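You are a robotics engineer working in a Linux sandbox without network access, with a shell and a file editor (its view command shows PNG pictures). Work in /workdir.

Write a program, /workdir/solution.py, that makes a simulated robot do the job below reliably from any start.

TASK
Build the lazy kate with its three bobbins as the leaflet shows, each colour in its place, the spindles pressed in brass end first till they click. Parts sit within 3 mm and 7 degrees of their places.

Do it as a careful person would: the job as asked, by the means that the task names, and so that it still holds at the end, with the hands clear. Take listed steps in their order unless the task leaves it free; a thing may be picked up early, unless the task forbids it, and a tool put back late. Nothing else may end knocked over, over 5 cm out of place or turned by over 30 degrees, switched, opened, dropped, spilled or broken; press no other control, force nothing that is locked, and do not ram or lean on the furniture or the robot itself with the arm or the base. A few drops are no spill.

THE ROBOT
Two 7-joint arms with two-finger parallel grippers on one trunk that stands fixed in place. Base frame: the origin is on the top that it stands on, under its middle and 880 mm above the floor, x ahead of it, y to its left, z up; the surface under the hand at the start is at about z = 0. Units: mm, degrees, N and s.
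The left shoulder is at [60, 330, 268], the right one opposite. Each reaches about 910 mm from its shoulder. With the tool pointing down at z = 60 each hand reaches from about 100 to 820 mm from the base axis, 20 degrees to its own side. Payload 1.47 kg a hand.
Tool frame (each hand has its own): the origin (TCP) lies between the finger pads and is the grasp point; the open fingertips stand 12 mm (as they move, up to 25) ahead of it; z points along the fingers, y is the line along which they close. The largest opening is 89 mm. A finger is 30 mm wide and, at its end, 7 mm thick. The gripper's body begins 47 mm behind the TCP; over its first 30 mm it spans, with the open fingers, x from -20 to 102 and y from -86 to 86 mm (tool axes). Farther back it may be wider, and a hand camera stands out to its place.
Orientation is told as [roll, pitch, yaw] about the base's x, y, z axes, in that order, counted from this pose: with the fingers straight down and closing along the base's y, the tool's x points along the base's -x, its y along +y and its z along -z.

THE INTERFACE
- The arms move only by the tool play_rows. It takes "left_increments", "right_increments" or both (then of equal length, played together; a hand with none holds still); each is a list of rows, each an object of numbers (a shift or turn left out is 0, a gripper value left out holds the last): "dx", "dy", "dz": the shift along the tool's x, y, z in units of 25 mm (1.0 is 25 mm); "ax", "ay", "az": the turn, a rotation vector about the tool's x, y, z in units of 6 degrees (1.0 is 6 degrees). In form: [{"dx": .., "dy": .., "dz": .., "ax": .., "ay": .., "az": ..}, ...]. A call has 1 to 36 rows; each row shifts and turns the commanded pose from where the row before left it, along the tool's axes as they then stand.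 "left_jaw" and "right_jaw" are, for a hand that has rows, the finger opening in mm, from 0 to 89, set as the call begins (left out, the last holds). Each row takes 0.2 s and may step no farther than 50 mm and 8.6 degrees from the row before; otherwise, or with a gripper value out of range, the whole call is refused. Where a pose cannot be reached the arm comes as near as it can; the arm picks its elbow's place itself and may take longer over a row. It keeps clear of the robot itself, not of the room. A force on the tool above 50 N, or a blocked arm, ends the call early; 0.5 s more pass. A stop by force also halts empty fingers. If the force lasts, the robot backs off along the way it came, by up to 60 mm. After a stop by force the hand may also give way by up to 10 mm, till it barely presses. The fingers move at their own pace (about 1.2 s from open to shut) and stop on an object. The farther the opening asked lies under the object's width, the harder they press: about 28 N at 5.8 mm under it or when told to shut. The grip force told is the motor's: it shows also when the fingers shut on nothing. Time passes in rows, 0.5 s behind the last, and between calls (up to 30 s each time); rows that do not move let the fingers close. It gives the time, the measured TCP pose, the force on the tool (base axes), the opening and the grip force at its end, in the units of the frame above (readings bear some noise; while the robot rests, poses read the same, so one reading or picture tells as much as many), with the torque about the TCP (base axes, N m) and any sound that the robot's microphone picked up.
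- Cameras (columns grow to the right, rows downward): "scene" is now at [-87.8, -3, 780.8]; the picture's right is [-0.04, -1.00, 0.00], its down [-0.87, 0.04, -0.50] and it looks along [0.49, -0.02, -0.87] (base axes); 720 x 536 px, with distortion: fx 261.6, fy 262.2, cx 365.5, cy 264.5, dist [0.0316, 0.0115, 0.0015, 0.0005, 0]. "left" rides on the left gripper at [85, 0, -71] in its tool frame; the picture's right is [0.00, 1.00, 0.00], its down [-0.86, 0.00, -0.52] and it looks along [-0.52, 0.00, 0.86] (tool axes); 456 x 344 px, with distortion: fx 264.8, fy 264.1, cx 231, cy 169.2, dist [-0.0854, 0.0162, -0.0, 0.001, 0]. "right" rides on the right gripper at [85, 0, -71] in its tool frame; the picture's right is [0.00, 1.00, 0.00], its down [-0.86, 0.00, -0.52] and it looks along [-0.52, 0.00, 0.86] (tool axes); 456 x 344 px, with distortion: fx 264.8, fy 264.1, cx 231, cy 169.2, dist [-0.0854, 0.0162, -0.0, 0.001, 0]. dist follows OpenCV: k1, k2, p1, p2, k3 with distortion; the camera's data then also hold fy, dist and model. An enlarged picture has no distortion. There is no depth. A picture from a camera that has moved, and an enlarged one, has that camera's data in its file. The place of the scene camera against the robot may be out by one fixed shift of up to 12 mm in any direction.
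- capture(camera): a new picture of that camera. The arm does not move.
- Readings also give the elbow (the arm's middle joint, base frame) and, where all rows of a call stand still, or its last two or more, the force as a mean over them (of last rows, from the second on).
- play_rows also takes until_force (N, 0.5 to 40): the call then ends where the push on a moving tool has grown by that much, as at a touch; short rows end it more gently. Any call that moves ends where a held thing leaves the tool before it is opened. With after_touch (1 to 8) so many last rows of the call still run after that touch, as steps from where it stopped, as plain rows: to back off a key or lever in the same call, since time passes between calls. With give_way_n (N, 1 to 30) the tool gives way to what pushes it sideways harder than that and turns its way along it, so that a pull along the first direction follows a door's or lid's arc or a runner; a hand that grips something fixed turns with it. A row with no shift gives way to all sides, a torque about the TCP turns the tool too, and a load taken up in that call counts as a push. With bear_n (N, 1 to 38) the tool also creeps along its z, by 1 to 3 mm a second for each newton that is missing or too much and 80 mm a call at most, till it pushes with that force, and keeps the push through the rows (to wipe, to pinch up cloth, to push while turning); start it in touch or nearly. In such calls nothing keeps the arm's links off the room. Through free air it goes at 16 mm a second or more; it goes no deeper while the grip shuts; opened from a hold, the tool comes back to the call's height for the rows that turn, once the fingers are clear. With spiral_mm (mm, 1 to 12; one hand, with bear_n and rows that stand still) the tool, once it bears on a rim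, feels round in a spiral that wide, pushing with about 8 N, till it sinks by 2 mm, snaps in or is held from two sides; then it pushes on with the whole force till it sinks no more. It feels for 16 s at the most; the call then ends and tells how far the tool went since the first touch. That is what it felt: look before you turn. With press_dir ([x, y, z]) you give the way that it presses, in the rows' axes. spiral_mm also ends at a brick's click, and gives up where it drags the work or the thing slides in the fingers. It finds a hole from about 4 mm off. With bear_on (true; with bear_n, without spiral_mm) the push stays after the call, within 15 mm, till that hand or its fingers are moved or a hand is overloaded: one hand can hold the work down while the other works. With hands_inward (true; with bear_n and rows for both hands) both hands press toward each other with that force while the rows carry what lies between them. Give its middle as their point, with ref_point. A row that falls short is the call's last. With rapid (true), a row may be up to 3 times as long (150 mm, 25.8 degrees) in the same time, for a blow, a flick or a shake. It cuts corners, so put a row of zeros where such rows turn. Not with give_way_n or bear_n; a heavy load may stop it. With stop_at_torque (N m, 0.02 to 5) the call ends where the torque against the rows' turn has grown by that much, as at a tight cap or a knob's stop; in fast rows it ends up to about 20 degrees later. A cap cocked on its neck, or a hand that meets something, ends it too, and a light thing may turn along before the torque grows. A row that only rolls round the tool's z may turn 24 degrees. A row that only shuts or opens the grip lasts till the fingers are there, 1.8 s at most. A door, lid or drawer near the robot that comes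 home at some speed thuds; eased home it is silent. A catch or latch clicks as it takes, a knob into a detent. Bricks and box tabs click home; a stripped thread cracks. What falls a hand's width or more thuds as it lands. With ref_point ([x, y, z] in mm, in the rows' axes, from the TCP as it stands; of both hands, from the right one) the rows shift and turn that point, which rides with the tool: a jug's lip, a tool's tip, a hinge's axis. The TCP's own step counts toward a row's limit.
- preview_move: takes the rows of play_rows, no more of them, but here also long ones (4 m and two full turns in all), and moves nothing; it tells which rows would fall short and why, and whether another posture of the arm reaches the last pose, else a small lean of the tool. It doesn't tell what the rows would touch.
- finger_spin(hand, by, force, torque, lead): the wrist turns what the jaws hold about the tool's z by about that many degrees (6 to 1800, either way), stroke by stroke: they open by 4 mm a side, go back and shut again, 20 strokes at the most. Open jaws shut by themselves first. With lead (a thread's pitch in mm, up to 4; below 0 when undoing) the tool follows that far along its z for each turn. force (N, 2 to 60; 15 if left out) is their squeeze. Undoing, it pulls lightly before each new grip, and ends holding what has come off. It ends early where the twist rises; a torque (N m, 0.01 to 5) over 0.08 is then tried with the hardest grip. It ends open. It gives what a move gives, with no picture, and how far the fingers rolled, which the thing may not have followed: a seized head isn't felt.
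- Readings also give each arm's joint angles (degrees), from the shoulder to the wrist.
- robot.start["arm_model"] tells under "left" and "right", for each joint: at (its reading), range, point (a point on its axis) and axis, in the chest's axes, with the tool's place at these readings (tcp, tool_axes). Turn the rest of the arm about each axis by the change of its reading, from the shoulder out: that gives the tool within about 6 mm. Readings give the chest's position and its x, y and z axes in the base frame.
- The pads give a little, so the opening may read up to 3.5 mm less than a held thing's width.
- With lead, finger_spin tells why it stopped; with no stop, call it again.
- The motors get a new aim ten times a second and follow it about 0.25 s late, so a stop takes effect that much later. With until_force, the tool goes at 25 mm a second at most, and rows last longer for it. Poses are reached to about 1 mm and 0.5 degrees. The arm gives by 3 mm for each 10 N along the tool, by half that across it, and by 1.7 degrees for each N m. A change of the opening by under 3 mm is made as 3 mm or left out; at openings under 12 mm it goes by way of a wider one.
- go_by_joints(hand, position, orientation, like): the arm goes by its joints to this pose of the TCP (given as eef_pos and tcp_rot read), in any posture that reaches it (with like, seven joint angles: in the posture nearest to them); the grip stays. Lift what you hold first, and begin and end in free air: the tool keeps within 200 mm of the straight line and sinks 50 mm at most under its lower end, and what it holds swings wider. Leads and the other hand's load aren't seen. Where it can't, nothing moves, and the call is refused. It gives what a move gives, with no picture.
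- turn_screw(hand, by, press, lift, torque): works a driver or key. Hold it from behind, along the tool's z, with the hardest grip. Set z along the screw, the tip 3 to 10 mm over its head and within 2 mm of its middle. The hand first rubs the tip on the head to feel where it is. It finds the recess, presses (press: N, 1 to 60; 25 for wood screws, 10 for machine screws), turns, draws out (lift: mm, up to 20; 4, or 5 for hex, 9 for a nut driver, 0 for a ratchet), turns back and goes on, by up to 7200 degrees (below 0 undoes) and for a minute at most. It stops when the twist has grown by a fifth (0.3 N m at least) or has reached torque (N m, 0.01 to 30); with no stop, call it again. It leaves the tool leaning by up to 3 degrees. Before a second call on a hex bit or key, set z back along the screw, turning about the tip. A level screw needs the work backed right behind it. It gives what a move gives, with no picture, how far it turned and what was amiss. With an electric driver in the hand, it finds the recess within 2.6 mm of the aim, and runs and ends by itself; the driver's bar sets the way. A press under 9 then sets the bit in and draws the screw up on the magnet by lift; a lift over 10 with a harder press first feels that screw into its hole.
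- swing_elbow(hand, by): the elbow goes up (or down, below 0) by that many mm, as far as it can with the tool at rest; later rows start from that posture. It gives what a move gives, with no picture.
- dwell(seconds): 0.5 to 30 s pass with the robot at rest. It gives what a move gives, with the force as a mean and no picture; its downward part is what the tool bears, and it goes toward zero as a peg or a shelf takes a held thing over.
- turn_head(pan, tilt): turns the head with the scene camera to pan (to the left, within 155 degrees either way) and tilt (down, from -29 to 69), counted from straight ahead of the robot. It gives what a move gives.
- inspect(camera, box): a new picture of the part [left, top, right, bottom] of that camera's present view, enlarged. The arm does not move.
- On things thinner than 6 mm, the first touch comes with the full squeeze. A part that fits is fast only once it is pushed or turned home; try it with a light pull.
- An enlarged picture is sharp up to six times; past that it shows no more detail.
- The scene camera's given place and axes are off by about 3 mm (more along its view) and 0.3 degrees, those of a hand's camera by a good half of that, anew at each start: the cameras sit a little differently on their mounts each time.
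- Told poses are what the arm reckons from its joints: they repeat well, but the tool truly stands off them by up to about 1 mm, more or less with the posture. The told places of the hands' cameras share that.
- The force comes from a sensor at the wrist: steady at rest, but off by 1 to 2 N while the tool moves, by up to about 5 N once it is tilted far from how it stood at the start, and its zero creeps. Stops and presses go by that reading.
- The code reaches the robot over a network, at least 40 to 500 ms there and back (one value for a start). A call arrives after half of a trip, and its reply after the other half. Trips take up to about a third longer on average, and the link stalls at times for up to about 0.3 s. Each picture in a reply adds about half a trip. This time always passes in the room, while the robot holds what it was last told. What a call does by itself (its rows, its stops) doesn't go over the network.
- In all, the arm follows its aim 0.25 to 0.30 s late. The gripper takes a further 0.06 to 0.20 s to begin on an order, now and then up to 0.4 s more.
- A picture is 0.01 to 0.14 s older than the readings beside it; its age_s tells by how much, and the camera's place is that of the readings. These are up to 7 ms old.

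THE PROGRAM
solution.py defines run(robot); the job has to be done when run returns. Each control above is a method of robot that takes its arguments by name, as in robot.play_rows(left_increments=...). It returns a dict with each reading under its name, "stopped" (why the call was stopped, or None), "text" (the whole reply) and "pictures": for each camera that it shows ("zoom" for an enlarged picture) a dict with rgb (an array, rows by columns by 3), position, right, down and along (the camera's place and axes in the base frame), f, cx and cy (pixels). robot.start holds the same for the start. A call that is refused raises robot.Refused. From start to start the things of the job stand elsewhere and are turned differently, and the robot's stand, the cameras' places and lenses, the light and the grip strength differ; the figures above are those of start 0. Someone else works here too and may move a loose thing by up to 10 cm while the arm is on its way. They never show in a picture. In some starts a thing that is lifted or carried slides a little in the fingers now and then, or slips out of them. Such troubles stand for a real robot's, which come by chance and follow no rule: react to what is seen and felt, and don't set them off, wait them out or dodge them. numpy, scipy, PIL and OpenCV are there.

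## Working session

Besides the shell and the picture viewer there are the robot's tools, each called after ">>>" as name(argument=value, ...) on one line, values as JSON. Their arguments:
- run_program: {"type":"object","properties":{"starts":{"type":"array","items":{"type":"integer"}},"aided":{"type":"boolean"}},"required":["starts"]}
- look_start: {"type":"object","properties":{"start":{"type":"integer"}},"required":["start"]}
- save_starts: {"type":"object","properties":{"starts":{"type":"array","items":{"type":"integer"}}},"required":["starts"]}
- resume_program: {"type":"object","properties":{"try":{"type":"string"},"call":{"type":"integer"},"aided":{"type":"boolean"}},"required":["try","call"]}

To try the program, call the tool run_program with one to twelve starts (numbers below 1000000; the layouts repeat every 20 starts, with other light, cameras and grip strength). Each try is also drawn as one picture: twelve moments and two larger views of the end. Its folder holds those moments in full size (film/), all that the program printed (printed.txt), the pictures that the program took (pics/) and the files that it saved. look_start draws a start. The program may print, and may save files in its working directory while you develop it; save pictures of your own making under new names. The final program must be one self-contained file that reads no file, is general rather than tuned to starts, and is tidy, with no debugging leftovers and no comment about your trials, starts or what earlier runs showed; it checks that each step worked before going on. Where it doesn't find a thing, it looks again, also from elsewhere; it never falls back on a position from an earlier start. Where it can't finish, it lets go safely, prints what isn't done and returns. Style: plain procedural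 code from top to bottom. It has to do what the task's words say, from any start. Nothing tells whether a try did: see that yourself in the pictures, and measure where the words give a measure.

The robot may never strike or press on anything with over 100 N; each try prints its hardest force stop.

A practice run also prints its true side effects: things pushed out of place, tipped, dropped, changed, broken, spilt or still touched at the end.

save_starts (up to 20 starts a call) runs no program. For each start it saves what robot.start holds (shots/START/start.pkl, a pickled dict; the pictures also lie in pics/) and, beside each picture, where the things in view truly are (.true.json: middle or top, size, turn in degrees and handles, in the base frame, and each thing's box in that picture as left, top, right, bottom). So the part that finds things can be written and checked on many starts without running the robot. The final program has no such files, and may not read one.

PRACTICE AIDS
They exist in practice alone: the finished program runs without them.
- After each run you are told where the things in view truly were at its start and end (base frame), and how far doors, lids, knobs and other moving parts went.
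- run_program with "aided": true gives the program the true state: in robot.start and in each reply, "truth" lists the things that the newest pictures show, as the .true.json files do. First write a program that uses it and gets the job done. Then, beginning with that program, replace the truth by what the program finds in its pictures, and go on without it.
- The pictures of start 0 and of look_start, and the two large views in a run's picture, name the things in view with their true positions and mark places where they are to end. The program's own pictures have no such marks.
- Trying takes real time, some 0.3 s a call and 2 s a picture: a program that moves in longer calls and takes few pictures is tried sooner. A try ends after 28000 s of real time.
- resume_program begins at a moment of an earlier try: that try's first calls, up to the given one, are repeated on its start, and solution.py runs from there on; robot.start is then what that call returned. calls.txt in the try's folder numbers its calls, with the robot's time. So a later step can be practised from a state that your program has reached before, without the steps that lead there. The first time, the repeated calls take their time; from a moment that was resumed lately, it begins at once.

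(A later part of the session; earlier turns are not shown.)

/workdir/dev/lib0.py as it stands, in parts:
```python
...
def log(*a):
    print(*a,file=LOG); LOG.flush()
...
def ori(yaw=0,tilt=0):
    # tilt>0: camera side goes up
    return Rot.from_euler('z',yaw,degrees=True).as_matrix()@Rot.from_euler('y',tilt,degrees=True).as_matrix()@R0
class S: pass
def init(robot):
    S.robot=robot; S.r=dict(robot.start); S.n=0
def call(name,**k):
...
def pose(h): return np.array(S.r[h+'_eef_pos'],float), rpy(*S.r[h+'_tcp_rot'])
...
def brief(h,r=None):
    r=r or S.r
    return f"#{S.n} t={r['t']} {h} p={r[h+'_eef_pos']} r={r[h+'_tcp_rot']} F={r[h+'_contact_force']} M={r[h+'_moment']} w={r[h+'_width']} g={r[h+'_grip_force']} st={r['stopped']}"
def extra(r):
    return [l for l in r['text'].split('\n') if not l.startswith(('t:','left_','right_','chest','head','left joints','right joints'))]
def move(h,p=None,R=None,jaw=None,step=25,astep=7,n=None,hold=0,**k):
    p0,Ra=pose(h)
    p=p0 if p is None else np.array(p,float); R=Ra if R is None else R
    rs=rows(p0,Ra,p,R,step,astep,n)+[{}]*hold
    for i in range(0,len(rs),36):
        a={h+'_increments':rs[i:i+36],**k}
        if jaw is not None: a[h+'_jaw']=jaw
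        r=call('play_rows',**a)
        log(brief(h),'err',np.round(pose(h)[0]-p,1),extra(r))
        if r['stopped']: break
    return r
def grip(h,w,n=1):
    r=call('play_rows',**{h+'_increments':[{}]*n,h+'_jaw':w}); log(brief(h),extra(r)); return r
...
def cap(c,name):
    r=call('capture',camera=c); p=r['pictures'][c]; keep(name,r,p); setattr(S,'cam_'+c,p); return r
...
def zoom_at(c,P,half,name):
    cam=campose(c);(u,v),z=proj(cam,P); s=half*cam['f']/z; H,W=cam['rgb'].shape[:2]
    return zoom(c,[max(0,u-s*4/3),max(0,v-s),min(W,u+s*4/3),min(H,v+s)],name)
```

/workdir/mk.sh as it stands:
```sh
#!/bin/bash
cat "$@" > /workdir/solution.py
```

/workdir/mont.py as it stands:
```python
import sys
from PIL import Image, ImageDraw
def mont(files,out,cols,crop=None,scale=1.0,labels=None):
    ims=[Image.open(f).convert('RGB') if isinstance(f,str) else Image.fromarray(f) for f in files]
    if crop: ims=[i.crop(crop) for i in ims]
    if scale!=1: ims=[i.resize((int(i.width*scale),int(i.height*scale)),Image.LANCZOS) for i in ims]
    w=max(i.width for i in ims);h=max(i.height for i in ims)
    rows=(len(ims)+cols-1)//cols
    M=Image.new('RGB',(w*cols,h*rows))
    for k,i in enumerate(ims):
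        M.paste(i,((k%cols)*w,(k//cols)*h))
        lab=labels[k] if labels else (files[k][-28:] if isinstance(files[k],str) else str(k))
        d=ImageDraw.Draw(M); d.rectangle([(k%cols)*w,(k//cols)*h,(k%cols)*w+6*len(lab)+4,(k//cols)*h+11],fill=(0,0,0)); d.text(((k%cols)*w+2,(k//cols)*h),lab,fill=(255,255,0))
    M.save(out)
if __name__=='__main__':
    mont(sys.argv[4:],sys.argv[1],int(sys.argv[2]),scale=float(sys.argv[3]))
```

```bash
cd /workdir/runs/005_start0; grep '^#' log.txt | cut -c1-230; python3 - <<'E'
import glob,pickle
seen={}
for f in glob.glob('*.pkl'):
    for t in pickle.load(open(f,'rb'))['truth'] or []:
        if not any(k in t['name'] for k in('pad','pulley','core','disc','knob')): seen[(t['name'],tuple(t['centre']))]=t
for t in seen.values(): print(t)
E
python3 ../../mont.py ../../m1.png 3 1 base_full.png base_full2.png rack_full.png rack_top.png pul_full.png pad_full.png;  python3 ../../mont.py ../../m2.png 3 1 base_hole2.png mortise.png fingers_open.png rack_side.png sp_top.png sp_bot.png post.png sp_top2.png pulley.png pad.png knob.png bar.png; python3 -c "
from PIL import Image;print(Image.open('pad.png').size)"
```

```text
#1 t=3.1 left p=[379.8, 399.6, 299.7] r=[-0.1, 0.0, 0.0] F=[0.0, 0.1, 0.1] M=[-0.01, 0.0, 0.0] w=88.8 g=0.0 st=None err [-0.2 -0.4 -0.3] []
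#2 t=5.9 right p=[299.2, -60.2, 159.1] r=[-0.1, 0.0, 0.0] F=[0.3, -0.3, 0.2] M=[0.05, 0.04, 0.0] w=88.8 g=0.1 st=None err [-0.8 -0.2 -0.9] []
#6 t=8.7 right p=[240.5, -14.2, 120.3] r=[-0.1, -0.1, 0.0] F=[0.0, -0.2, 0.0] M=[0.03, -0.01, -0.01] w=88.8 g=0.0 st=None err [0.5 0.8 0.3] []
#10 t=12.6 right p=[299.7, -201.7, 219.3] r=[0.2, 0.0, 0.1] F=[0.2, -0.2, -0.1] M=[0.03, 0.03, 0.0] w=88.8 g=0.0 st=None err [-0.3 -1.7 -0.7] []
#11 t=14.8 right p=[328.4, -237.2, 201.3] r=[0.4, -43.0, -0.1] F=[0.0, -0.2, -0.2] M=[0.03, -0.02, 0.0] w=88.8 g=0.1 st=None err [-1.6  2.8  1.3] []
#18 t=19.6 right p=[380.1, -240.1, 259.2] r=[-0.3, 0.1, -0.1] F=[0.1, -0.1, -0.1] M=[0.0, 0.0, 0.0] w=88.8 g=0.2 st=None err [ 0.1 -0.1 -0.8] []
#21 t=23.2 left p=[363.5, 269.7, 100.3] r=[0.1, 0.1, 0.1] F=[-0.2, 0.1, 0.2] M=[-0.01, -0.02, 0.0] w=88.8 g=0.1 st=None err [0.5 0.7 0.3] []
#24 t=25.5 left p=[362.2, 268.7, 169.7] r=[0.0, -0.1, 0.0] F=[-0.2, -0.2, 0.0] M=[0.03, -0.02, 0.0] w=88.8 g=0.0 st=None err [-0.8 -0.3 -0.3] []
#25 t=27.8 left p=[382.2, 71.3, 170.1] r=[0.1, 0.0, 0.0] F=[0.1, -0.2, -0.1] M=[0.02, 0.01, 0.0] w=88.8 g=0.1 st=None err [ 1.2 -0.7  0.1] []
#26 t=29.2 left p=[369.4, 100.9, 110.1] r=[0.0, 0.0, 0.0] F=[0.0, -0.1, 0.3] M=[0.02, 0.0, 0.01] w=88.8 g=0.1 st=None err [-0.6  0.9  0.1] []
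#32 t=32.4 left p=[369.4, 100.8, 110.3] r=[0.0, 0.0, 0.0] F=[0.1, -0.1, 0.3] M=[0.02, 0.01, 0.0] w=88.8 g=0.1 st=None err [-0.3 -0.1  0.2] []
#33 t=33.3 left p=[370.3, 100.8, 110.1] r=[0.0, 0.0, 0.0] F=[-0.1, -0.1, 0.2] M=[0.02, -0.01, 0.0] w=88.8 g=0.0 st=None err [ 0.6  0.  -0.2] []
#34 t=34.3 left p=[370.3, 100.8, 110.2] r=[0.0, 0.0, 0.0] F=[-0.1, -0.1, 0.3] M=[0.02, 0.0, 0.0] w=88.8 g=0.0 st=None err [ 0.  -0.3  0.1] []
#35 t=35.2 left p=[370.3, 100.8, 110.2] r=[0.0, 0.0, 0.0] F=[-0.1, 0.0, 0.3] M=[0.01, 0.0, 0.0] w=88.8 g=0.2 st=None err [ 0.  -0.3  0. ] []
#36 t=36.2 left p=[370.3, 100.8, 110.2] r=[0.0, 0.0, 0.0] F=[0.0, 0.0, 0.3] M=[0.0, 0.0, 0.0] w=88.8 g=0.1 st=None err [ 0.   0.  -0.3] []
#37 t=37.1 left p=[370.3, 100.8, 110.1] r=[0.0, 0.0, 0.0] F=[0.0, -0.2, 0.3] M=[0.03, -0.01, 0.0] w=88.8 g=0.0 st=None err [ 0.   0.  -0.1] []
#38 t=38.1 left p=[370.3, 100.8, 110.2] r=[0.0, 0.0, 0.0] F=[-0.1, -0.2, 0.3] M=[0.02, 0.0, 0.0] w=88.8 g=0.0 st=None err [0.  0.  0.1] []
{'name': 'top bar', 'centre': [435.0, -15.0, 17.0], 'size': [210.0, 24.0, 10.0], 'yaw': -90.0, 'tilt': 0, 'foot_top_z': [12.0, 22.0]}
(456, 347)
```

View /workdir/m1.png

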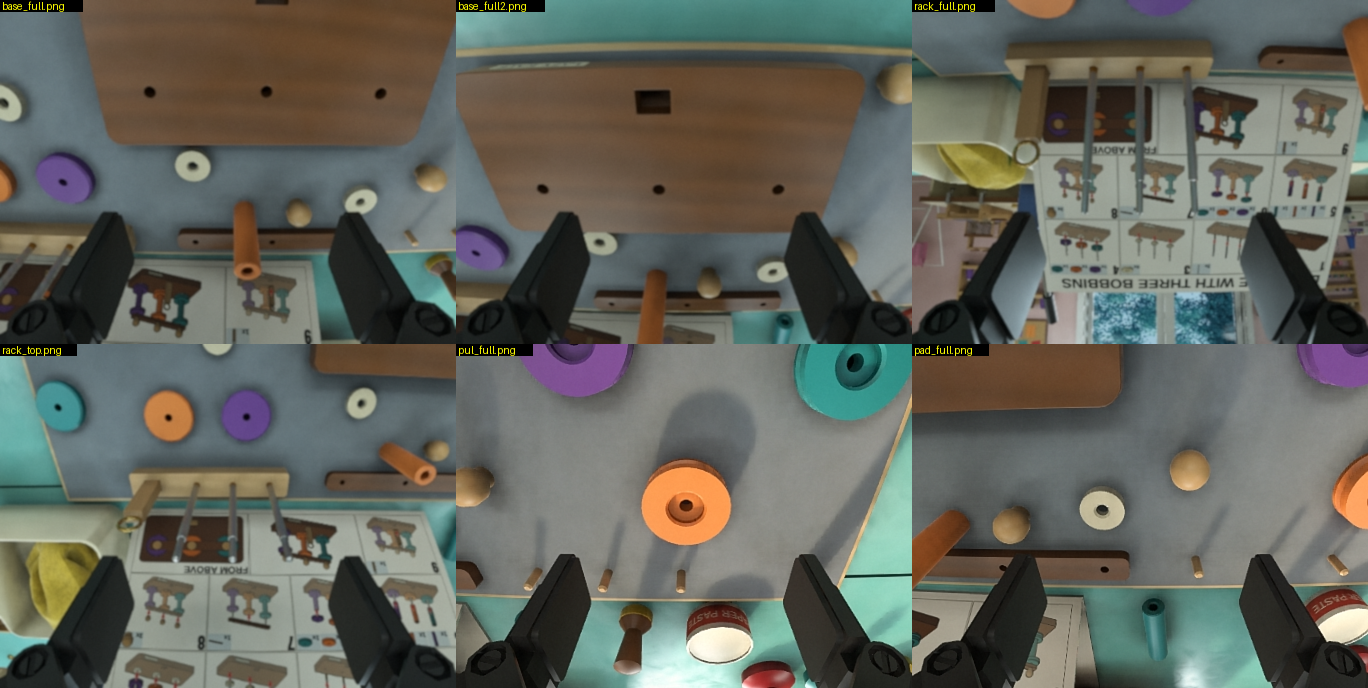

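View /workdir/m2.png

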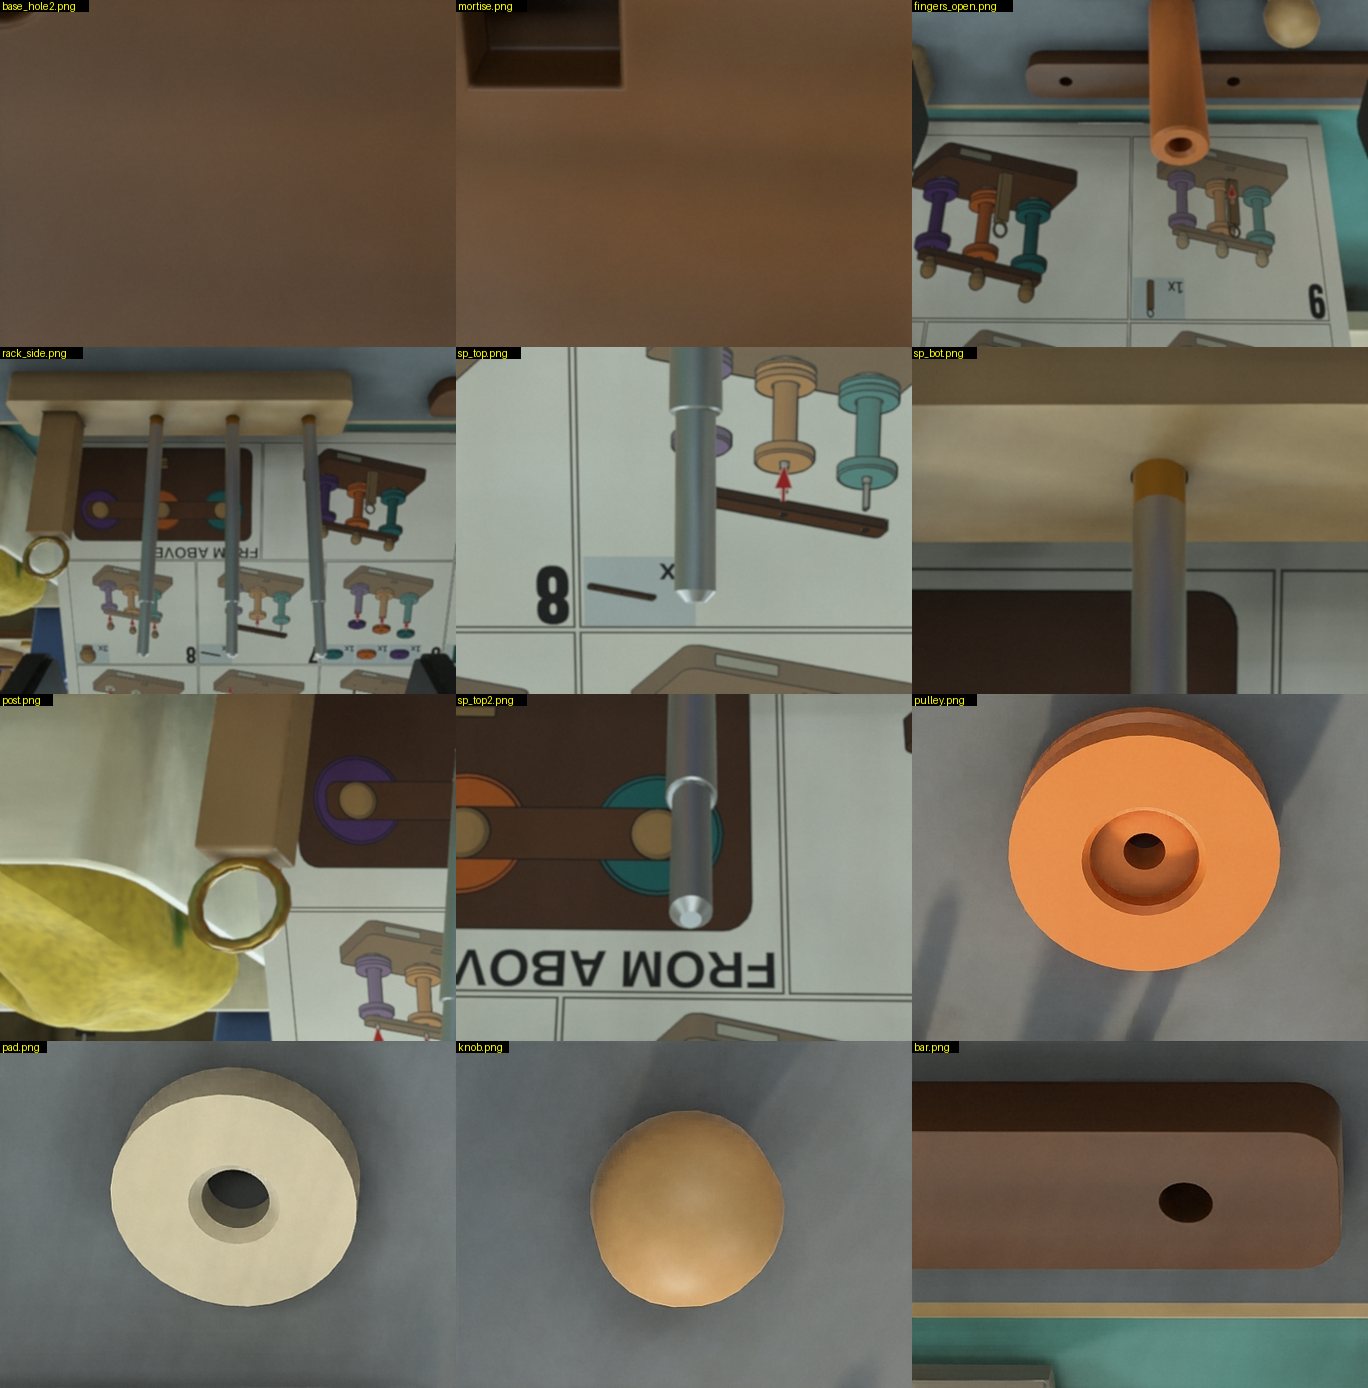

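```bash
cd /workdir; cat > dev/geo.py <<'E'
import numpy as np,pickle,cv2
def load(f): return pickle.load(open(f+'.pkl','rb'))['pic']
def ray(c,u,v):
    if 'dist' in c:
        K=np.array([[c['f'],0,c['cx']],[0,c['fy'],c['cy']],[0,0,1]])
        x,y=cv2.undistortPoints(np.array([[[u,v]]],float),K,np.array(c['dist'],float))[0,0]
    else: x,y=(u-c['cx'])/c['f'],(v-c['cy'])/c['f']
    d=c['along']+x*c['right']+y*c['down']; return d/np.linalg.norm(d)
def onz(c,u,v,z):
    d=ray(c,u,v); return c['position']+d*(z-c['position'][2])/d[2]
def onx(c,u,v,x):
    d=ray(c,u,v); return c['position']+d*(x-c['position'][0])/d[0]
def tri(obs):
    A=np.zeros((3,3));b=np.zeros(3)
    for c,u,v in obs:
        d=ray(c,u,v);M=np.eye(3)-np.outer(d,d);A+=M;b+=M@c['position']
    return np.linalg.solve(A,b)
np.set_printoptions(precision=2,suppress=True,linewidth=150)
E
cd runs/005_start0; python3 - <<'E'
import sys; sys.path.insert(0,'/workdir/dev')
from geo import *
a=load('base_full');b=load('base_full2')
for p,q in [((149.5,92),(87,189)),((266,91.5),(202.5,189)),((380.5,93.5),(322,189))]:
    print(tri([(a,*p),(b,*q)]), onz(a,*p,32), onz(b,*q,32))
for q in [(179,90),(215,90),(181,114),(214,114)]: print('mortise',onz(b,*q,32))
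for q in [(110,143),(415,143)]: print('base far edge',onz(a,*q,32))
for q in [(200,66),(2,100),(405,100)]: print('base edge',onz(b,*q,32))
t=load('sp_top');t2=load('sp_top2');s=load('rack_side');bo=load('sp_bot')
for u,v in [(239,252),(239,243),(219,243),(260,243),(230,254),(249,254),(213,62),(266,62),(220,70),(260,70)]: print('top',u,v,onx(t,u,v,435))
print('top2',onx(t2,234,223,435),onx(t2,234,100,435))
for u,v in [(221,130),(275,130),(248,130),(248,160)]: print('bot',onx(bo,u,v,435))
for u,v in [(143,308),(231,308),(321,308),(157,74),(233,74),(309,75),(62,70),(45,210),(25,190),(75,190)]: print('side',onx(s,u,v,435))
print('rack edges',onx(s,200,25,420),onz(s,200,25,12),onz(s,200,55,32),onz(s,200,87,32),onz(s,10,60,32),onz(s,352,60,32))
p=load('pulley')
for u,v in [(97,160),(368,160),(170,166),(293,166),(178,163),(287,163),(232,42),(232,276)]: print('pul',onz(p,u,v,28))
for z in (24,23,22,21):print(z,onz(p,211,157,z),onz(p,253,157,z))
p=load('pad')
for u,v in [(111,150),(357,170),(188,158),(278,168)]: print('pad',onz(p,u,v,20))
print(onz(p,202,152,18.5),onz(p,269,159,18.5))
p=load('bar')
print('bar',onz(p,247,161,22),onz(p,300,161,22),onz(p,428,160,22))
E
```

```text
[ 265.05 -119.23   38.07] [ 266.51 -121.27   32.  ] [ 269.53 -123.2    32.  ]
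[264.97 -34.5   37.77] [266.48 -33.72  32.  ] [269.07 -35.27  32.  ]
[264.77  50.83  38.37] [266.5  54.7  32. ] [269.21  53.39  32.  ]
mortise [196.28 -45.56  32.  ]
mortise [196.42 -23.93  32.  ]
mortise [211.4 -45.7  32. ]
mortise [211.49 -24.97  32.  ]
base far edge [ 308.86 -161.49   32.  ]
base far edge [308.18  97.89  32.  ]
base edge [182.48 -32.19  32.  ]
base edge [ 199.84 -161.76   32.  ]
base edge [200.98  94.94  32.  ]
top 239 252 [ 435.   -239.44  171.34]
top 239 243 [ 435.   -239.44  170.05]
top 219 243 [ 435.   -242.34  170.04]
top 260 243 [ 435.   -236.39  170.05]
top 230 254 [ 435.   -240.74  171.63]
top 249 254 [ 435.   -237.99  171.63]
top 213 62 [ 435.   -243.38  143.04]
top 266 62 [ 435.   -235.42  143.05]
top 220 70 [ 435.   -242.32  144.27]
top 260 70 [ 435.   -236.32  144.28]
top2 [ 435.   -239.49  171.96] [ 435.   -239.49  143.21]
bot [ 435.   -243.02   31.54]
bot [ 435.   -234.81   31.56]
bot [ 435.   -238.91   31.55]
bot [ 435.   -238.91   36.85]
side [ 435.   -284.26  170.85]
side [ 435.   -239.83  170.93]
side [ 435.   -194.39  171.01]
side [ 435.   -283.99   33.  ]
side [ 435.   -238.87   33.08]
side [ 435.   -193.78   33.85]
side [ 435.   -340.7    30.13]
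side [ 435.   -340.09  118.38]
side [ 435.   -352.42  106.8 ]
side [ 435.   -325.12  106.84]
rack edges [ 420.   -257.7    11.47] [ 419.41 -257.64   12.  ] [ 419.8  -257.24   32.  ] [ 449.1  -259.64   32.  ] [ 423.73 -365.63   32.  ] [ 424.15 -170.96   32.  ]
pul [359.23 242.12  28.  ]
pul [359.26 297.43  28.  ]
pul [360.65 256.95  28.  ]
pul [360.67 282.17  28.  ]
pul [359.94 258.62  28.  ]
pul [359.96 280.91  28.  ]
pul [333.76 269.73  28.  ]
pul [389.07 269.59  28.  ]
24 [360.8  265.25  24.  ] [360.81 274.05  24.  ]
23 [361.37 265.22  23.  ] [361.37 274.07  23.  ]
22 [361.93 265.18  22.  ] [361.94 274.1   22.  ]
21 [362.5  265.15  21.  ] [362.51 274.12  21.  ]
pad [377.57  57.02  20.  ]
pad [380.59  88.64  20.  ]
pad [378.77  66.83  20.  ]
pad [380.28  78.38  20.  ]
[378.75  68.42  18.5 ] [379.81  77.08  18.5 ]
bar [433.31  67.22  22.  ] [433.32  74.08  22.  ] [433.15  90.66  22.  ]
```

View /workdir/runs/005_start0/film.png

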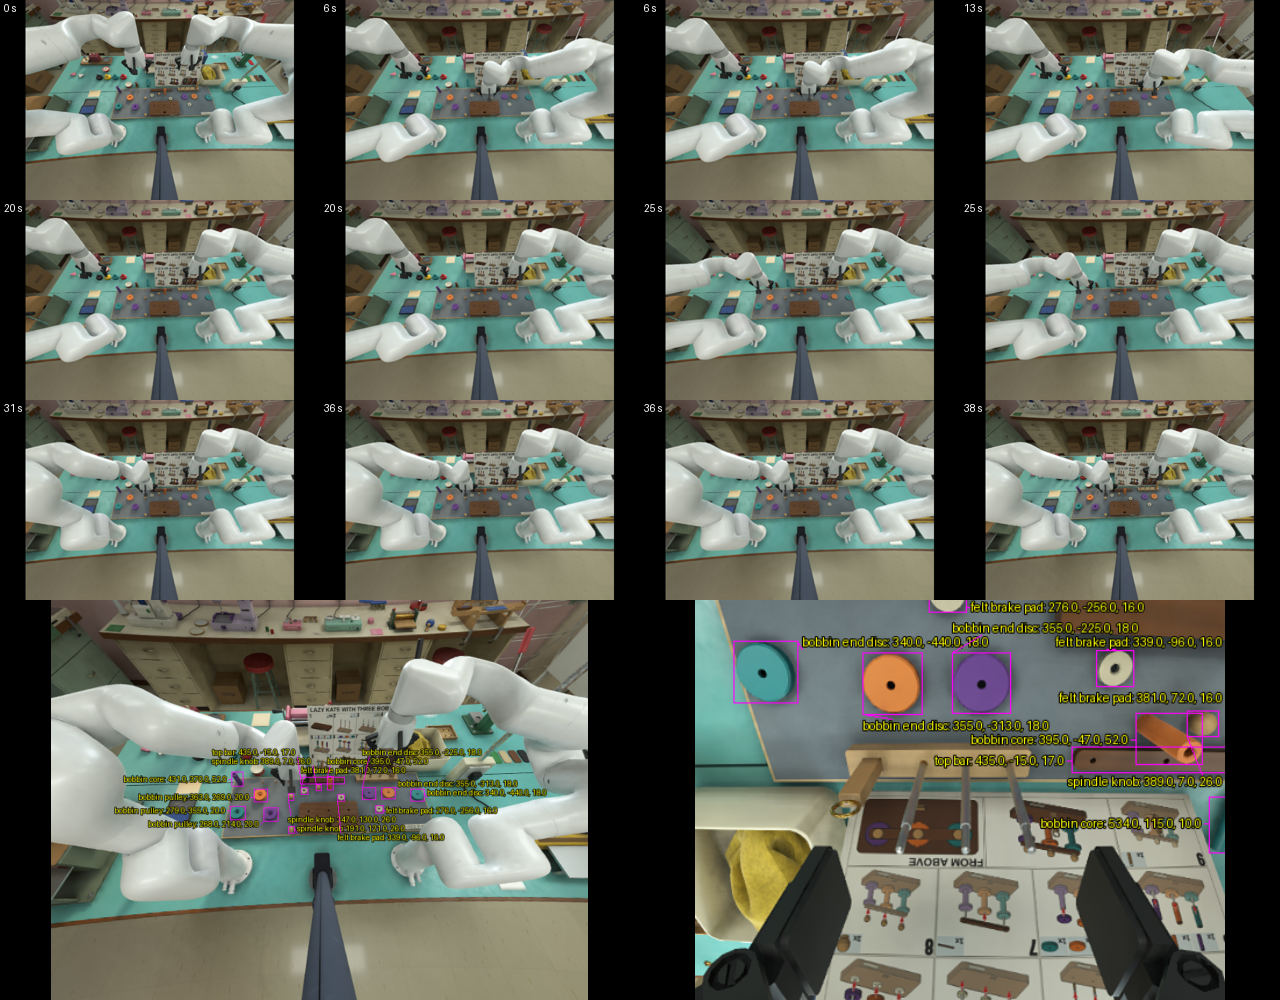

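```bash
cd /workdir; python3 - <<'E'
s=open('dev/lib0.py').read()
s=s.replace("S.r=dict(robot.start); S.n=0","S.r=dict(robot.start); S.n=0; S.cmd={h:pose(h) for h in('left','right')}")
s=s.replace("""    p0,Ra=pose(h)
    p=p0 if""","""    p0,Ra=S.cmd[h]
    p=p0 if""")
s=s.replace("""        log(brief(h),'err',np.round(pose(h)[0]-p,1),extra(r))
        if r['stopped']: break
""","""        log(brief(h),'err',np.round(pose(h)[0]-p,1),extra(r))
        if r['stopped']: break
    S.cmd[h]=pose(h) if r['stopped'] or 'bear_n' in k else (p,R)
""")
open('dev/lib0.py','w').write(s)
E
cat > dev/e2.py <<'E'
def run(robot):
    init(robot)
    move('left',[380,400,300])
    rng=np.random.default_rng(0)
    for i in range(5):
        move('right',[300,-100,280]+rng.uniform(-60,60,3),ori(rng.uniform(-20,20)))
    move('right',[265,-35,250],ori(0))
    move('right')
    for d in [[0.3,0,0]]*5+[[0,0.3,0]]*5+[[0,0,-0.3]]*4+[[-0.3,-0.3,0]]*5:
        move('right',S.cmd['right'][0]+d)
    move('right',[265,-35,250],ori(0))
    move('right',[265,-35,210],step=5)
    move('right',[265,-35,250],step=5)
    move('right',[300,-60,300],ori(0))
    move('right',[300,-0,300],ori(90,-60))
    move('right')
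    move('right')
    log(S.r['text'])
    zoom_at('scene',pose('right')[0]+[0,-60,40],130,'g1')
    grip('right',25)
    zoom_at('scene',pose('right')[0]+[0,-60,40],130,'g2')
    move('right',[300,-0,300],ori(90,-60)@Rot.from_euler('z',90,degrees=True).as_matrix())
    log(S.r['text'])
    zoom_at('scene',pose('right')[0]+[0,-60,40],130,'g3')
    zoom_at('scene',pose('right')[0]+[0,-10,5],60,'g3b')
    grip('right',89)
    zoom_at('scene',pose('right')[0]+[0,-60,40],130,'g4')
    zoom_at('scene',pose('right')[0]+[0,-10,5],60,'g4b')
E
./mk.sh dev/lib0.py dev/e2.py
```

```text
(no output)
```

>>> run_program(starts=[0])

```text
start 0: the program ran to its end; ended at 56 s after 43 calls; force stops 0; side effects: none; picture: runs/006_start0/film.png
truly, at the start (base frame, mm): felt brake pad middle [381.0, 72.0, 16.0], turned 70.0 degrees; bobbin pulley middle [279.0, 355.0, 20.0], turned -90.0 degrees; bobbin core middle [534.0, 115.0, 10.0], turned -85.0 degrees; bobbin end disc middle [340.0, -440.0, 18.0], turned -105.0 degrees; spindle knob middle [347.0, 130.0, 26.0], turned 70.0 degrees; felt brake pad middle [276.0, -256.0, 16.0], turned 98.0 degrees; bobbin pulley middle [363.0, 269.0, 20.0], turned 88.0 degrees; bobbin core middle [395.0, -47.0, 52.0], turned -101.0 degrees; bobbin end disc middle [355.0, -313.0, 18.0], turned -90.0 degrees; spindle knob middle [191.0, 121.0, 26.0], turned -124.0 degrees; felt brake pad middle [339.0, -96.0, 16.0], turned -80.0 degrees; bobbin pulley middle [268.0, 214.0, 20.0], turned -171.0 degrees; bobbin core middle [431.0, 370.0, 52.0], turned 31.0 degrees; bobbin end disc middle [355.0, -225.0, 18.0], turned -90.0 degrees; spindle knob middle [389.0, 7.0, 26.0], turned -87.0 degrees; top bar middle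 [435.0, -15.0, 17.0], turned -90.0 degrees
truly, at the end (base frame, mm): felt brake pad middle [381.0, 72.0, 16.0], turned 70.0 degrees; bobbin pulley middle [279.0, 355.0, 20.0], turned -90.0 degrees; bobbin core middle [534.0, 115.0, 10.0], turned -85.0 degrees; bobbin end disc middle [340.0, -440.0, 18.0], turned -105.0 degrees; spindle knob middle [347.0, 130.0, 26.0], turned 70.0 degrees; felt brake pad middle [276.0, -256.0, 16.0], turned 98.0 degrees; bobbin pulley middle [363.0, 269.0, 20.0], turned 88.0 degrees; bobbin core middle [395.0, -47.0, 52.0], turned -101.0 degrees; bobbin end disc middle [355.0, -313.0, 18.0], turned -90.0 degrees; spindle knob middle [191.0, 121.0, 26.0], turned -124.0 degrees; felt brake pad middle [339.0, -96.0, 16.0], turned -80.0 degrees; bobbin pulley middle [268.0, 214.0, 20.0], turned -171.0 degrees; bobbin core middle [431.0, 370.0, 52.0], turned 31.0 degrees; bobbin end disc middle [355.0, -225.0, 18.0], turned -90.0 degrees; spindle knob middle [389.0, 7.0, 26.0], turned -87.0 degrees; top bar middle [435.0, -15.0, 17.0], turned -90.0 degrees
```

```bash
cd /workdir/runs/006_start0; grep '^#' log.txt | sed -E 's/F=.*w=/w=/' | cut -c1-150; grep -E "^right.joint" log.txt; python3 ../../mont.py ../../m1.png 3 0.75 g1.png g2.png g3.png g4.png g3b.png g4b.png
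```

```text
#1 t=3.1 left p=[380.1, 399.5, 300.0] r=[-0.1, 0.0, 0.0] w=88.8 g=0.0 st=None err [ 0.1 -0.5  0. ] []
#2 t=5.0 right p=[315.6, -128.3, 223.9] r=[0.0, -0.1, -19.5] w=88.8 g=0.1 st=None err [-0.8 -0.7 -1. ] []
#3 t=6.8 right p=[337.5, -50.5, 293.5] r=[0.0, -0.2, 9.4] w=88.8 g=0.0 st=None err [-0.1 -0.   0.7] []
#4 t=8.6 right p=[305.3, -47.7, 317.5] r=[0.2, 0.0, -20.0] w=88.8 g=0.1 st=None err [ 0.1  0.1 -0.4] []
#5 t=10.3 right p=[342.8, -156.3, 307.0] r=[-0.1, 0.0, -13.0] w=88.8 g=0.1 st=None err [-0.1 -0.3 -0.6] []
#6 t=11.9 right p=[343.9, -95.5, 255.6] r=[-0.1, -0.1, -3.0] w=88.8 g=0.0 st=None err [ 0.3 -0.5 -0.4] []
#7 t=13.5 right p=[264.7, -35.4, 249.3] r=[-0.2, -0.3, -0.2] w=88.8 g=0.0 st=None err [-0.3 -0.4 -0.7] []
#8 t=14.4 right p=[265.1, -35.7, 249.3] r=[-0.1, -0.2, -0.3] w=88.8 g=0.0 st=None err [ 0.1 -0.7 -0.7] []
#9 t=15.4 right p=[265.1, -35.7, 249.3] r=[-0.1, -0.3, -0.3] w=88.8 g=0.2 st=None err [-0.2 -0.7 -0.7] []
#10 t=16.3 right p=[265.1, -35.7, 249.3] r=[-0.1, -0.3, -0.3] w=88.8 g=0.1 st=None err [-0.5 -0.7 -0.7] []
#11 t=17.3 right p=[265.8, -35.7, 249.2] r=[-0.1, -0.3, -0.2] w=88.8 g=0.0 st=None err [-0.1 -0.7 -0.8] []
#12 t=18.3 right p=[265.9, -35.7, 249.2] r=[-0.1, -0.3, -0.3] w=88.8 g=0.0 st=None err [-0.3 -0.7 -0.8] []
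#13 t=19.2 right p=[265.9, -35.7, 249.2] r=[-0.1, -0.3, -0.3] w=88.8 g=0.0 st=None err [-0.6 -0.7 -0.8] []
#14 t=20.2 right p=[266.0, -34.9, 249.4] r=[-0.1, -0.2, -0.3] w=88.8 g=0.1 st=None err [-0.5 -0.2 -0.6] []
#15 t=21.1 right p=[266.0, -34.8, 249.5] r=[-0.1, -0.3, -0.3] w=88.8 g=0.1 st=None err [-0.5 -0.4 -0.5] []
#16 t=22.1 right p=[266.0, -34.9, 249.5] r=[-0.1, -0.3, -0.3] w=88.8 g=0.1 st=None err [-0.5 -0.8 -0.5] []
#17 t=23.1 right p=[266.2, -33.8, 249.3] r=[-0.1, -0.2, -0.3] w=88.8 g=0.2 st=None err [-0.3  0.  -0.7] []
#18 t=24.0 right p=[266.3, -33.9, 249.3] r=[-0.1, -0.3, -0.3] w=88.8 g=0.1 st=None err [-0.2 -0.4 -0.7] []
#19 t=25.0 right p=[266.3, -33.9, 249.3] r=[-0.1, -0.3, -0.3] w=88.8 g=0.0 st=None err [-0.2 -0.4 -0.4] []
#20 t=25.9 right p=[266.3, -33.9, 249.3] r=[-0.1, -0.2, -0.3] w=88.8 g=0.0 st=None err [-0.2 -0.4 -0.1] []
#21 t=26.9 right p=[266.3, -33.9, 249.3] r=[-0.1, -0.3, -0.3] w=88.8 g=0.0 st=None err [-0.2 -0.4  0.2] []
#22 t=27.9 right p=[266.3, -33.9, 248.0] r=[-0.1, -0.3, -0.3] w=88.8 g=0.1 st=None err [-0.2 -0.4 -0.8] []
#23 t=28.8 right p=[266.3, -33.9, 248.1] r=[-0.1, -0.3, -0.3] w=88.8 g=0.1 st=None err [ 0.1 -0.1 -0.7] []
#24 t=29.8 right p=[266.3, -33.9, 248.1] r=[-0.1, -0.2, -0.3] w=88.8 g=0.1 st=None err [ 0.4  0.2 -0.7] []
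#25 t=30.8 right p=[265.2, -34.8, 248.2] r=[-0.1, -0.3, -0.3] w=88.8 g=0.1 st=None err [-0.4 -0.4 -0.6] []
#26 t=31.7 right p=[265.3, -34.8, 248.2] r=[-0.1, -0.2, -0.3] w=88.8 g=0.1 st=None err [ 0.  -0.1 -0.6] []
#27 t=32.7 right p=[265.2, -34.8, 248.2] r=[-0.1, -0.3, -0.3] w=88.8 g=0.0 st=None err [ 0.2  0.2 -0.6] []
#28 t=33.6 right p=[265.2, -35.2, 249.4] r=[-0.1, -0.2, -0.3] w=88.8 g=0.1 st=None err [ 0.2 -0.2 -0.6] []
#29 t=36.0 right p=[264.7, -35.1, 209.8] r=[-0.1, -0.2, -0.3] w=88.8 g=0.0 st=None err [-0.3 -0.1 -0.2] []
#30 t=38.4 right p=[264.6, -35.4, 249.8] r=[0.0, -0.3, -0.3] w=88.8 g=0.1 st=None err [-0.4 -0.4 -0.2] []
#31 t=39.7 right p=[299.5, -60.9, 299.5] r=[0.0, -0.2, -0.3] w=88.8 g=0.1 st=None err [-0.5 -0.9 -0.5] []
#32 t=43.7 right p=[297.8, 1.6, 300.6] r=[0.0, -59.6, 89.6] w=88.8 g=0.1 st=None err [-2.2  1.6  0.6] []
#33 t=44.8 right p=[298.1, 1.1, 301.0] r=[0.1, -59.6, 89.4] w=88.8 g=0.1 st=None err [-1.9  1.1  1. ] []
#34 t=45.9 right p=[298.1, 1.1, 301.0] r=[0.1, -59.6, 89.4] w=88.8 g=0.0 st=None err [-1.9  1.1  1. ] []
#36 t=48.4 right p=[298.1, 1.1, 300.9] r=[0.0, -59.6, 89.4] w=25.5 g=0.0 st=None []
#38 t=52.3 right p=[300.5, -0.3, 299.9] r=[59.9, 0.0, -0.1] w=25.2 g=0.0 st=None err [ 0.5 -0.3 -0.1] []
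#41 t=55.3 right p=[300.2, -0.3, 300.0] r=[59.9, -0.1, 0.0] w=88.8 g=0.1 st=None []
right_joint angles: [122.7, -115.4, -65.8, 154.3, -84.7, 63.8, -175.2]
right joints allow a turn about the tool's z of: [360.0, 0.0]
right_joint angles: [112.0, -91.7, -70.1, 155.4, -70.7, 39.8, -92.0]
right joints allow a turn about the tool's z of: [360.0, -80.0]
```

View /workdir/m1.png

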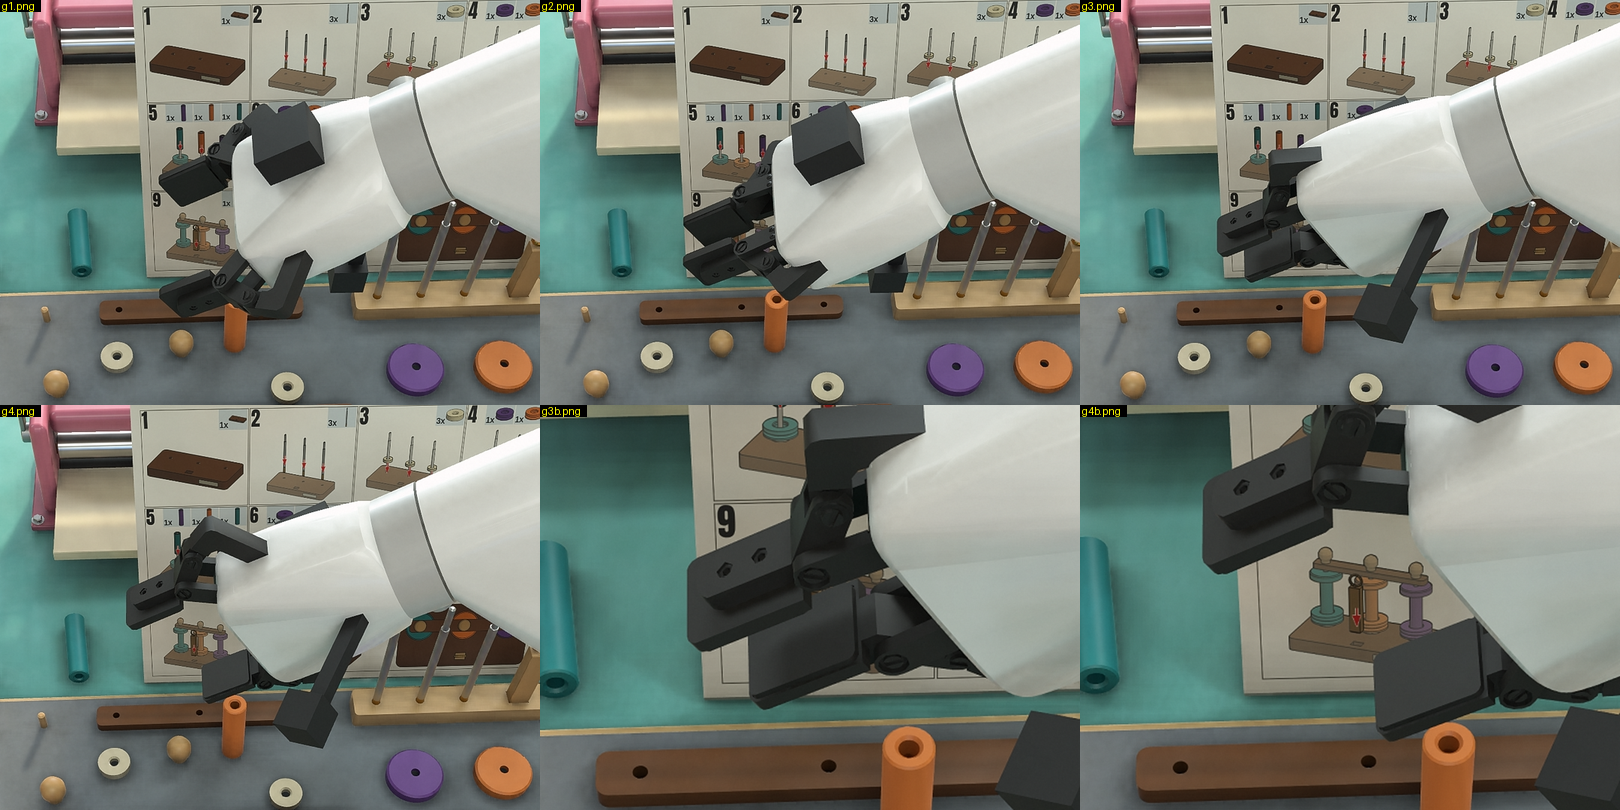

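```bash
cd /workdir; cat > dev/e3.py <<'E'
def run(robot):
    init(robot)
    move('left',[380,400,300])
    h='right'
    R=ori(-90)
    for i,(ys,yb,off) in enumerate([(-195,50,0),(-240,-35,0.8),(-285,-120,1.6)]):
        move(h,[435,ys,240],R,jaw=26)
        if i==0:
            cap(h,'pre'); zoom_at(h,[435,ys,160],20,'pre_z')
        move(h,[435,ys,140],step=15,until_force=6)
        grip(h,0)
        move(h,[435,ys,175],step=10)
        if i==0:
            cap(h,'held'); zoom_at(h,[435,ys,51],15,'held_end'); zoom_at('scene',[435,ys,100],90,'held_scene')
        move(h,[435,ys,300])
        move(h,[265,yb,300])
        move(h,[265+off,yb,165])
        if i==0: zoom_at(h,[265,yb,38],15,'over_hole')
        move(h,[265+off,yb,136],step=3,until_force=6)
        move(h,hold=2)
        move(h,[265+off,yb,134],step=1,until_force=25)
        move(h,hold=2)
        grip(h,26)
        move(h,[265,yb,260])
    move(h,[200,-35,260],ori(0))
    cap(h,'done')
    move(h,[300,-300,300])
    zoom_at('scene',[265,-35,100],130,'done_scene')
E
./mk.sh dev/lib0.py dev/e3.py
```

```text
(no output)
```

>>> run_program(starts=[0])

```text
start 0: the program ran to its end; ended at 106 s after 50 calls; force stops 0; side effects: none; picture: runs/007_start0/film.png
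truly, at the start (base frame, mm): felt brake pad middle [381.0, 72.0, 16.0], turned 70.0 degrees; bobbin pulley middle [279.0, 355.0, 20.0], turned -90.0 degrees; bobbin core middle [534.0, 115.0, 10.0], turned -85.0 degrees; bobbin end disc middle [340.0, -440.0, 18.0], turned -105.0 degrees; spindle knob middle [347.0, 130.0, 26.0], turned 70.0 degrees; felt brake pad middle [276.0, -256.0, 16.0], turned 98.0 degrees; bobbin pulley middle [363.0, 269.0, 20.0], turned 88.0 degrees; bobbin core middle [395.0, -47.0, 52.0], turned -101.0 degrees; bobbin end disc middle [355.0, -313.0, 18.0], turned -90.0 degrees; spindle knob middle [191.0, 121.0, 26.0], turned -124.0 degrees; felt brake pad middle [339.0, -96.0, 16.0], turned -80.0 degrees; bobbin pulley middle [268.0, 214.0, 20.0], turned -171.0 degrees; bobbin core middle [431.0, 370.0, 52.0], turned 31.0 degrees; bobbin end disc middle [355.0, -225.0, 18.0], turned -90.0 degrees; spindle knob middle [389.0, 7.0, 26.0], turned -87.0 degrees; top bar middle [435.0, -15.0, 17.0], turned -90.0 degrees
truly, at the end (base frame, mm): felt brake pad middle [381.0, 72.0, 16.0], turned 70.0 degrees; bobbin pulley middle [279.0, 355.0, 20.0], turned -90.0 degrees; bobbin core middle [534.0, 115.0, 10.0], turned -85.0 degrees; bobbin end disc middle [340.0, -440.0, 18.0], turned -105.0 degrees; spindle knob middle [347.0, 130.0, 26.0], turned 70.0 degrees; felt brake pad middle [276.0, -256.0, 16.0], turned 98.0 degrees; bobbin pulley middle [363.0, 269.0, 20.0], turned 88.0 degrees; bobbin core middle [395.0, -47.0, 52.0], turned -101.0 degrees; bobbin end disc middle [355.0, -313.0, 18.0], turned -90.0 degrees; spindle knob middle [191.0, 121.0, 26.0], turned -124.0 degrees; felt brake pad middle [339.0, -96.0, 16.0],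 turned -80.0 degrees; bobbin pulley middle [268.0, 214.0, 20.0], turned -171.0 degrees; bobbin core middle [431.0, 370.0, 52.0], turned 31.0 degrees; bobbin end disc middle [355.0, -225.0, 18.0], turned -90.0 degrees; spindle knob middle [389.0, 7.0, 26.0], turned -87.0 degrees; top bar middle [435.0, -15.0, 17.0], turned -90.0 degrees
```

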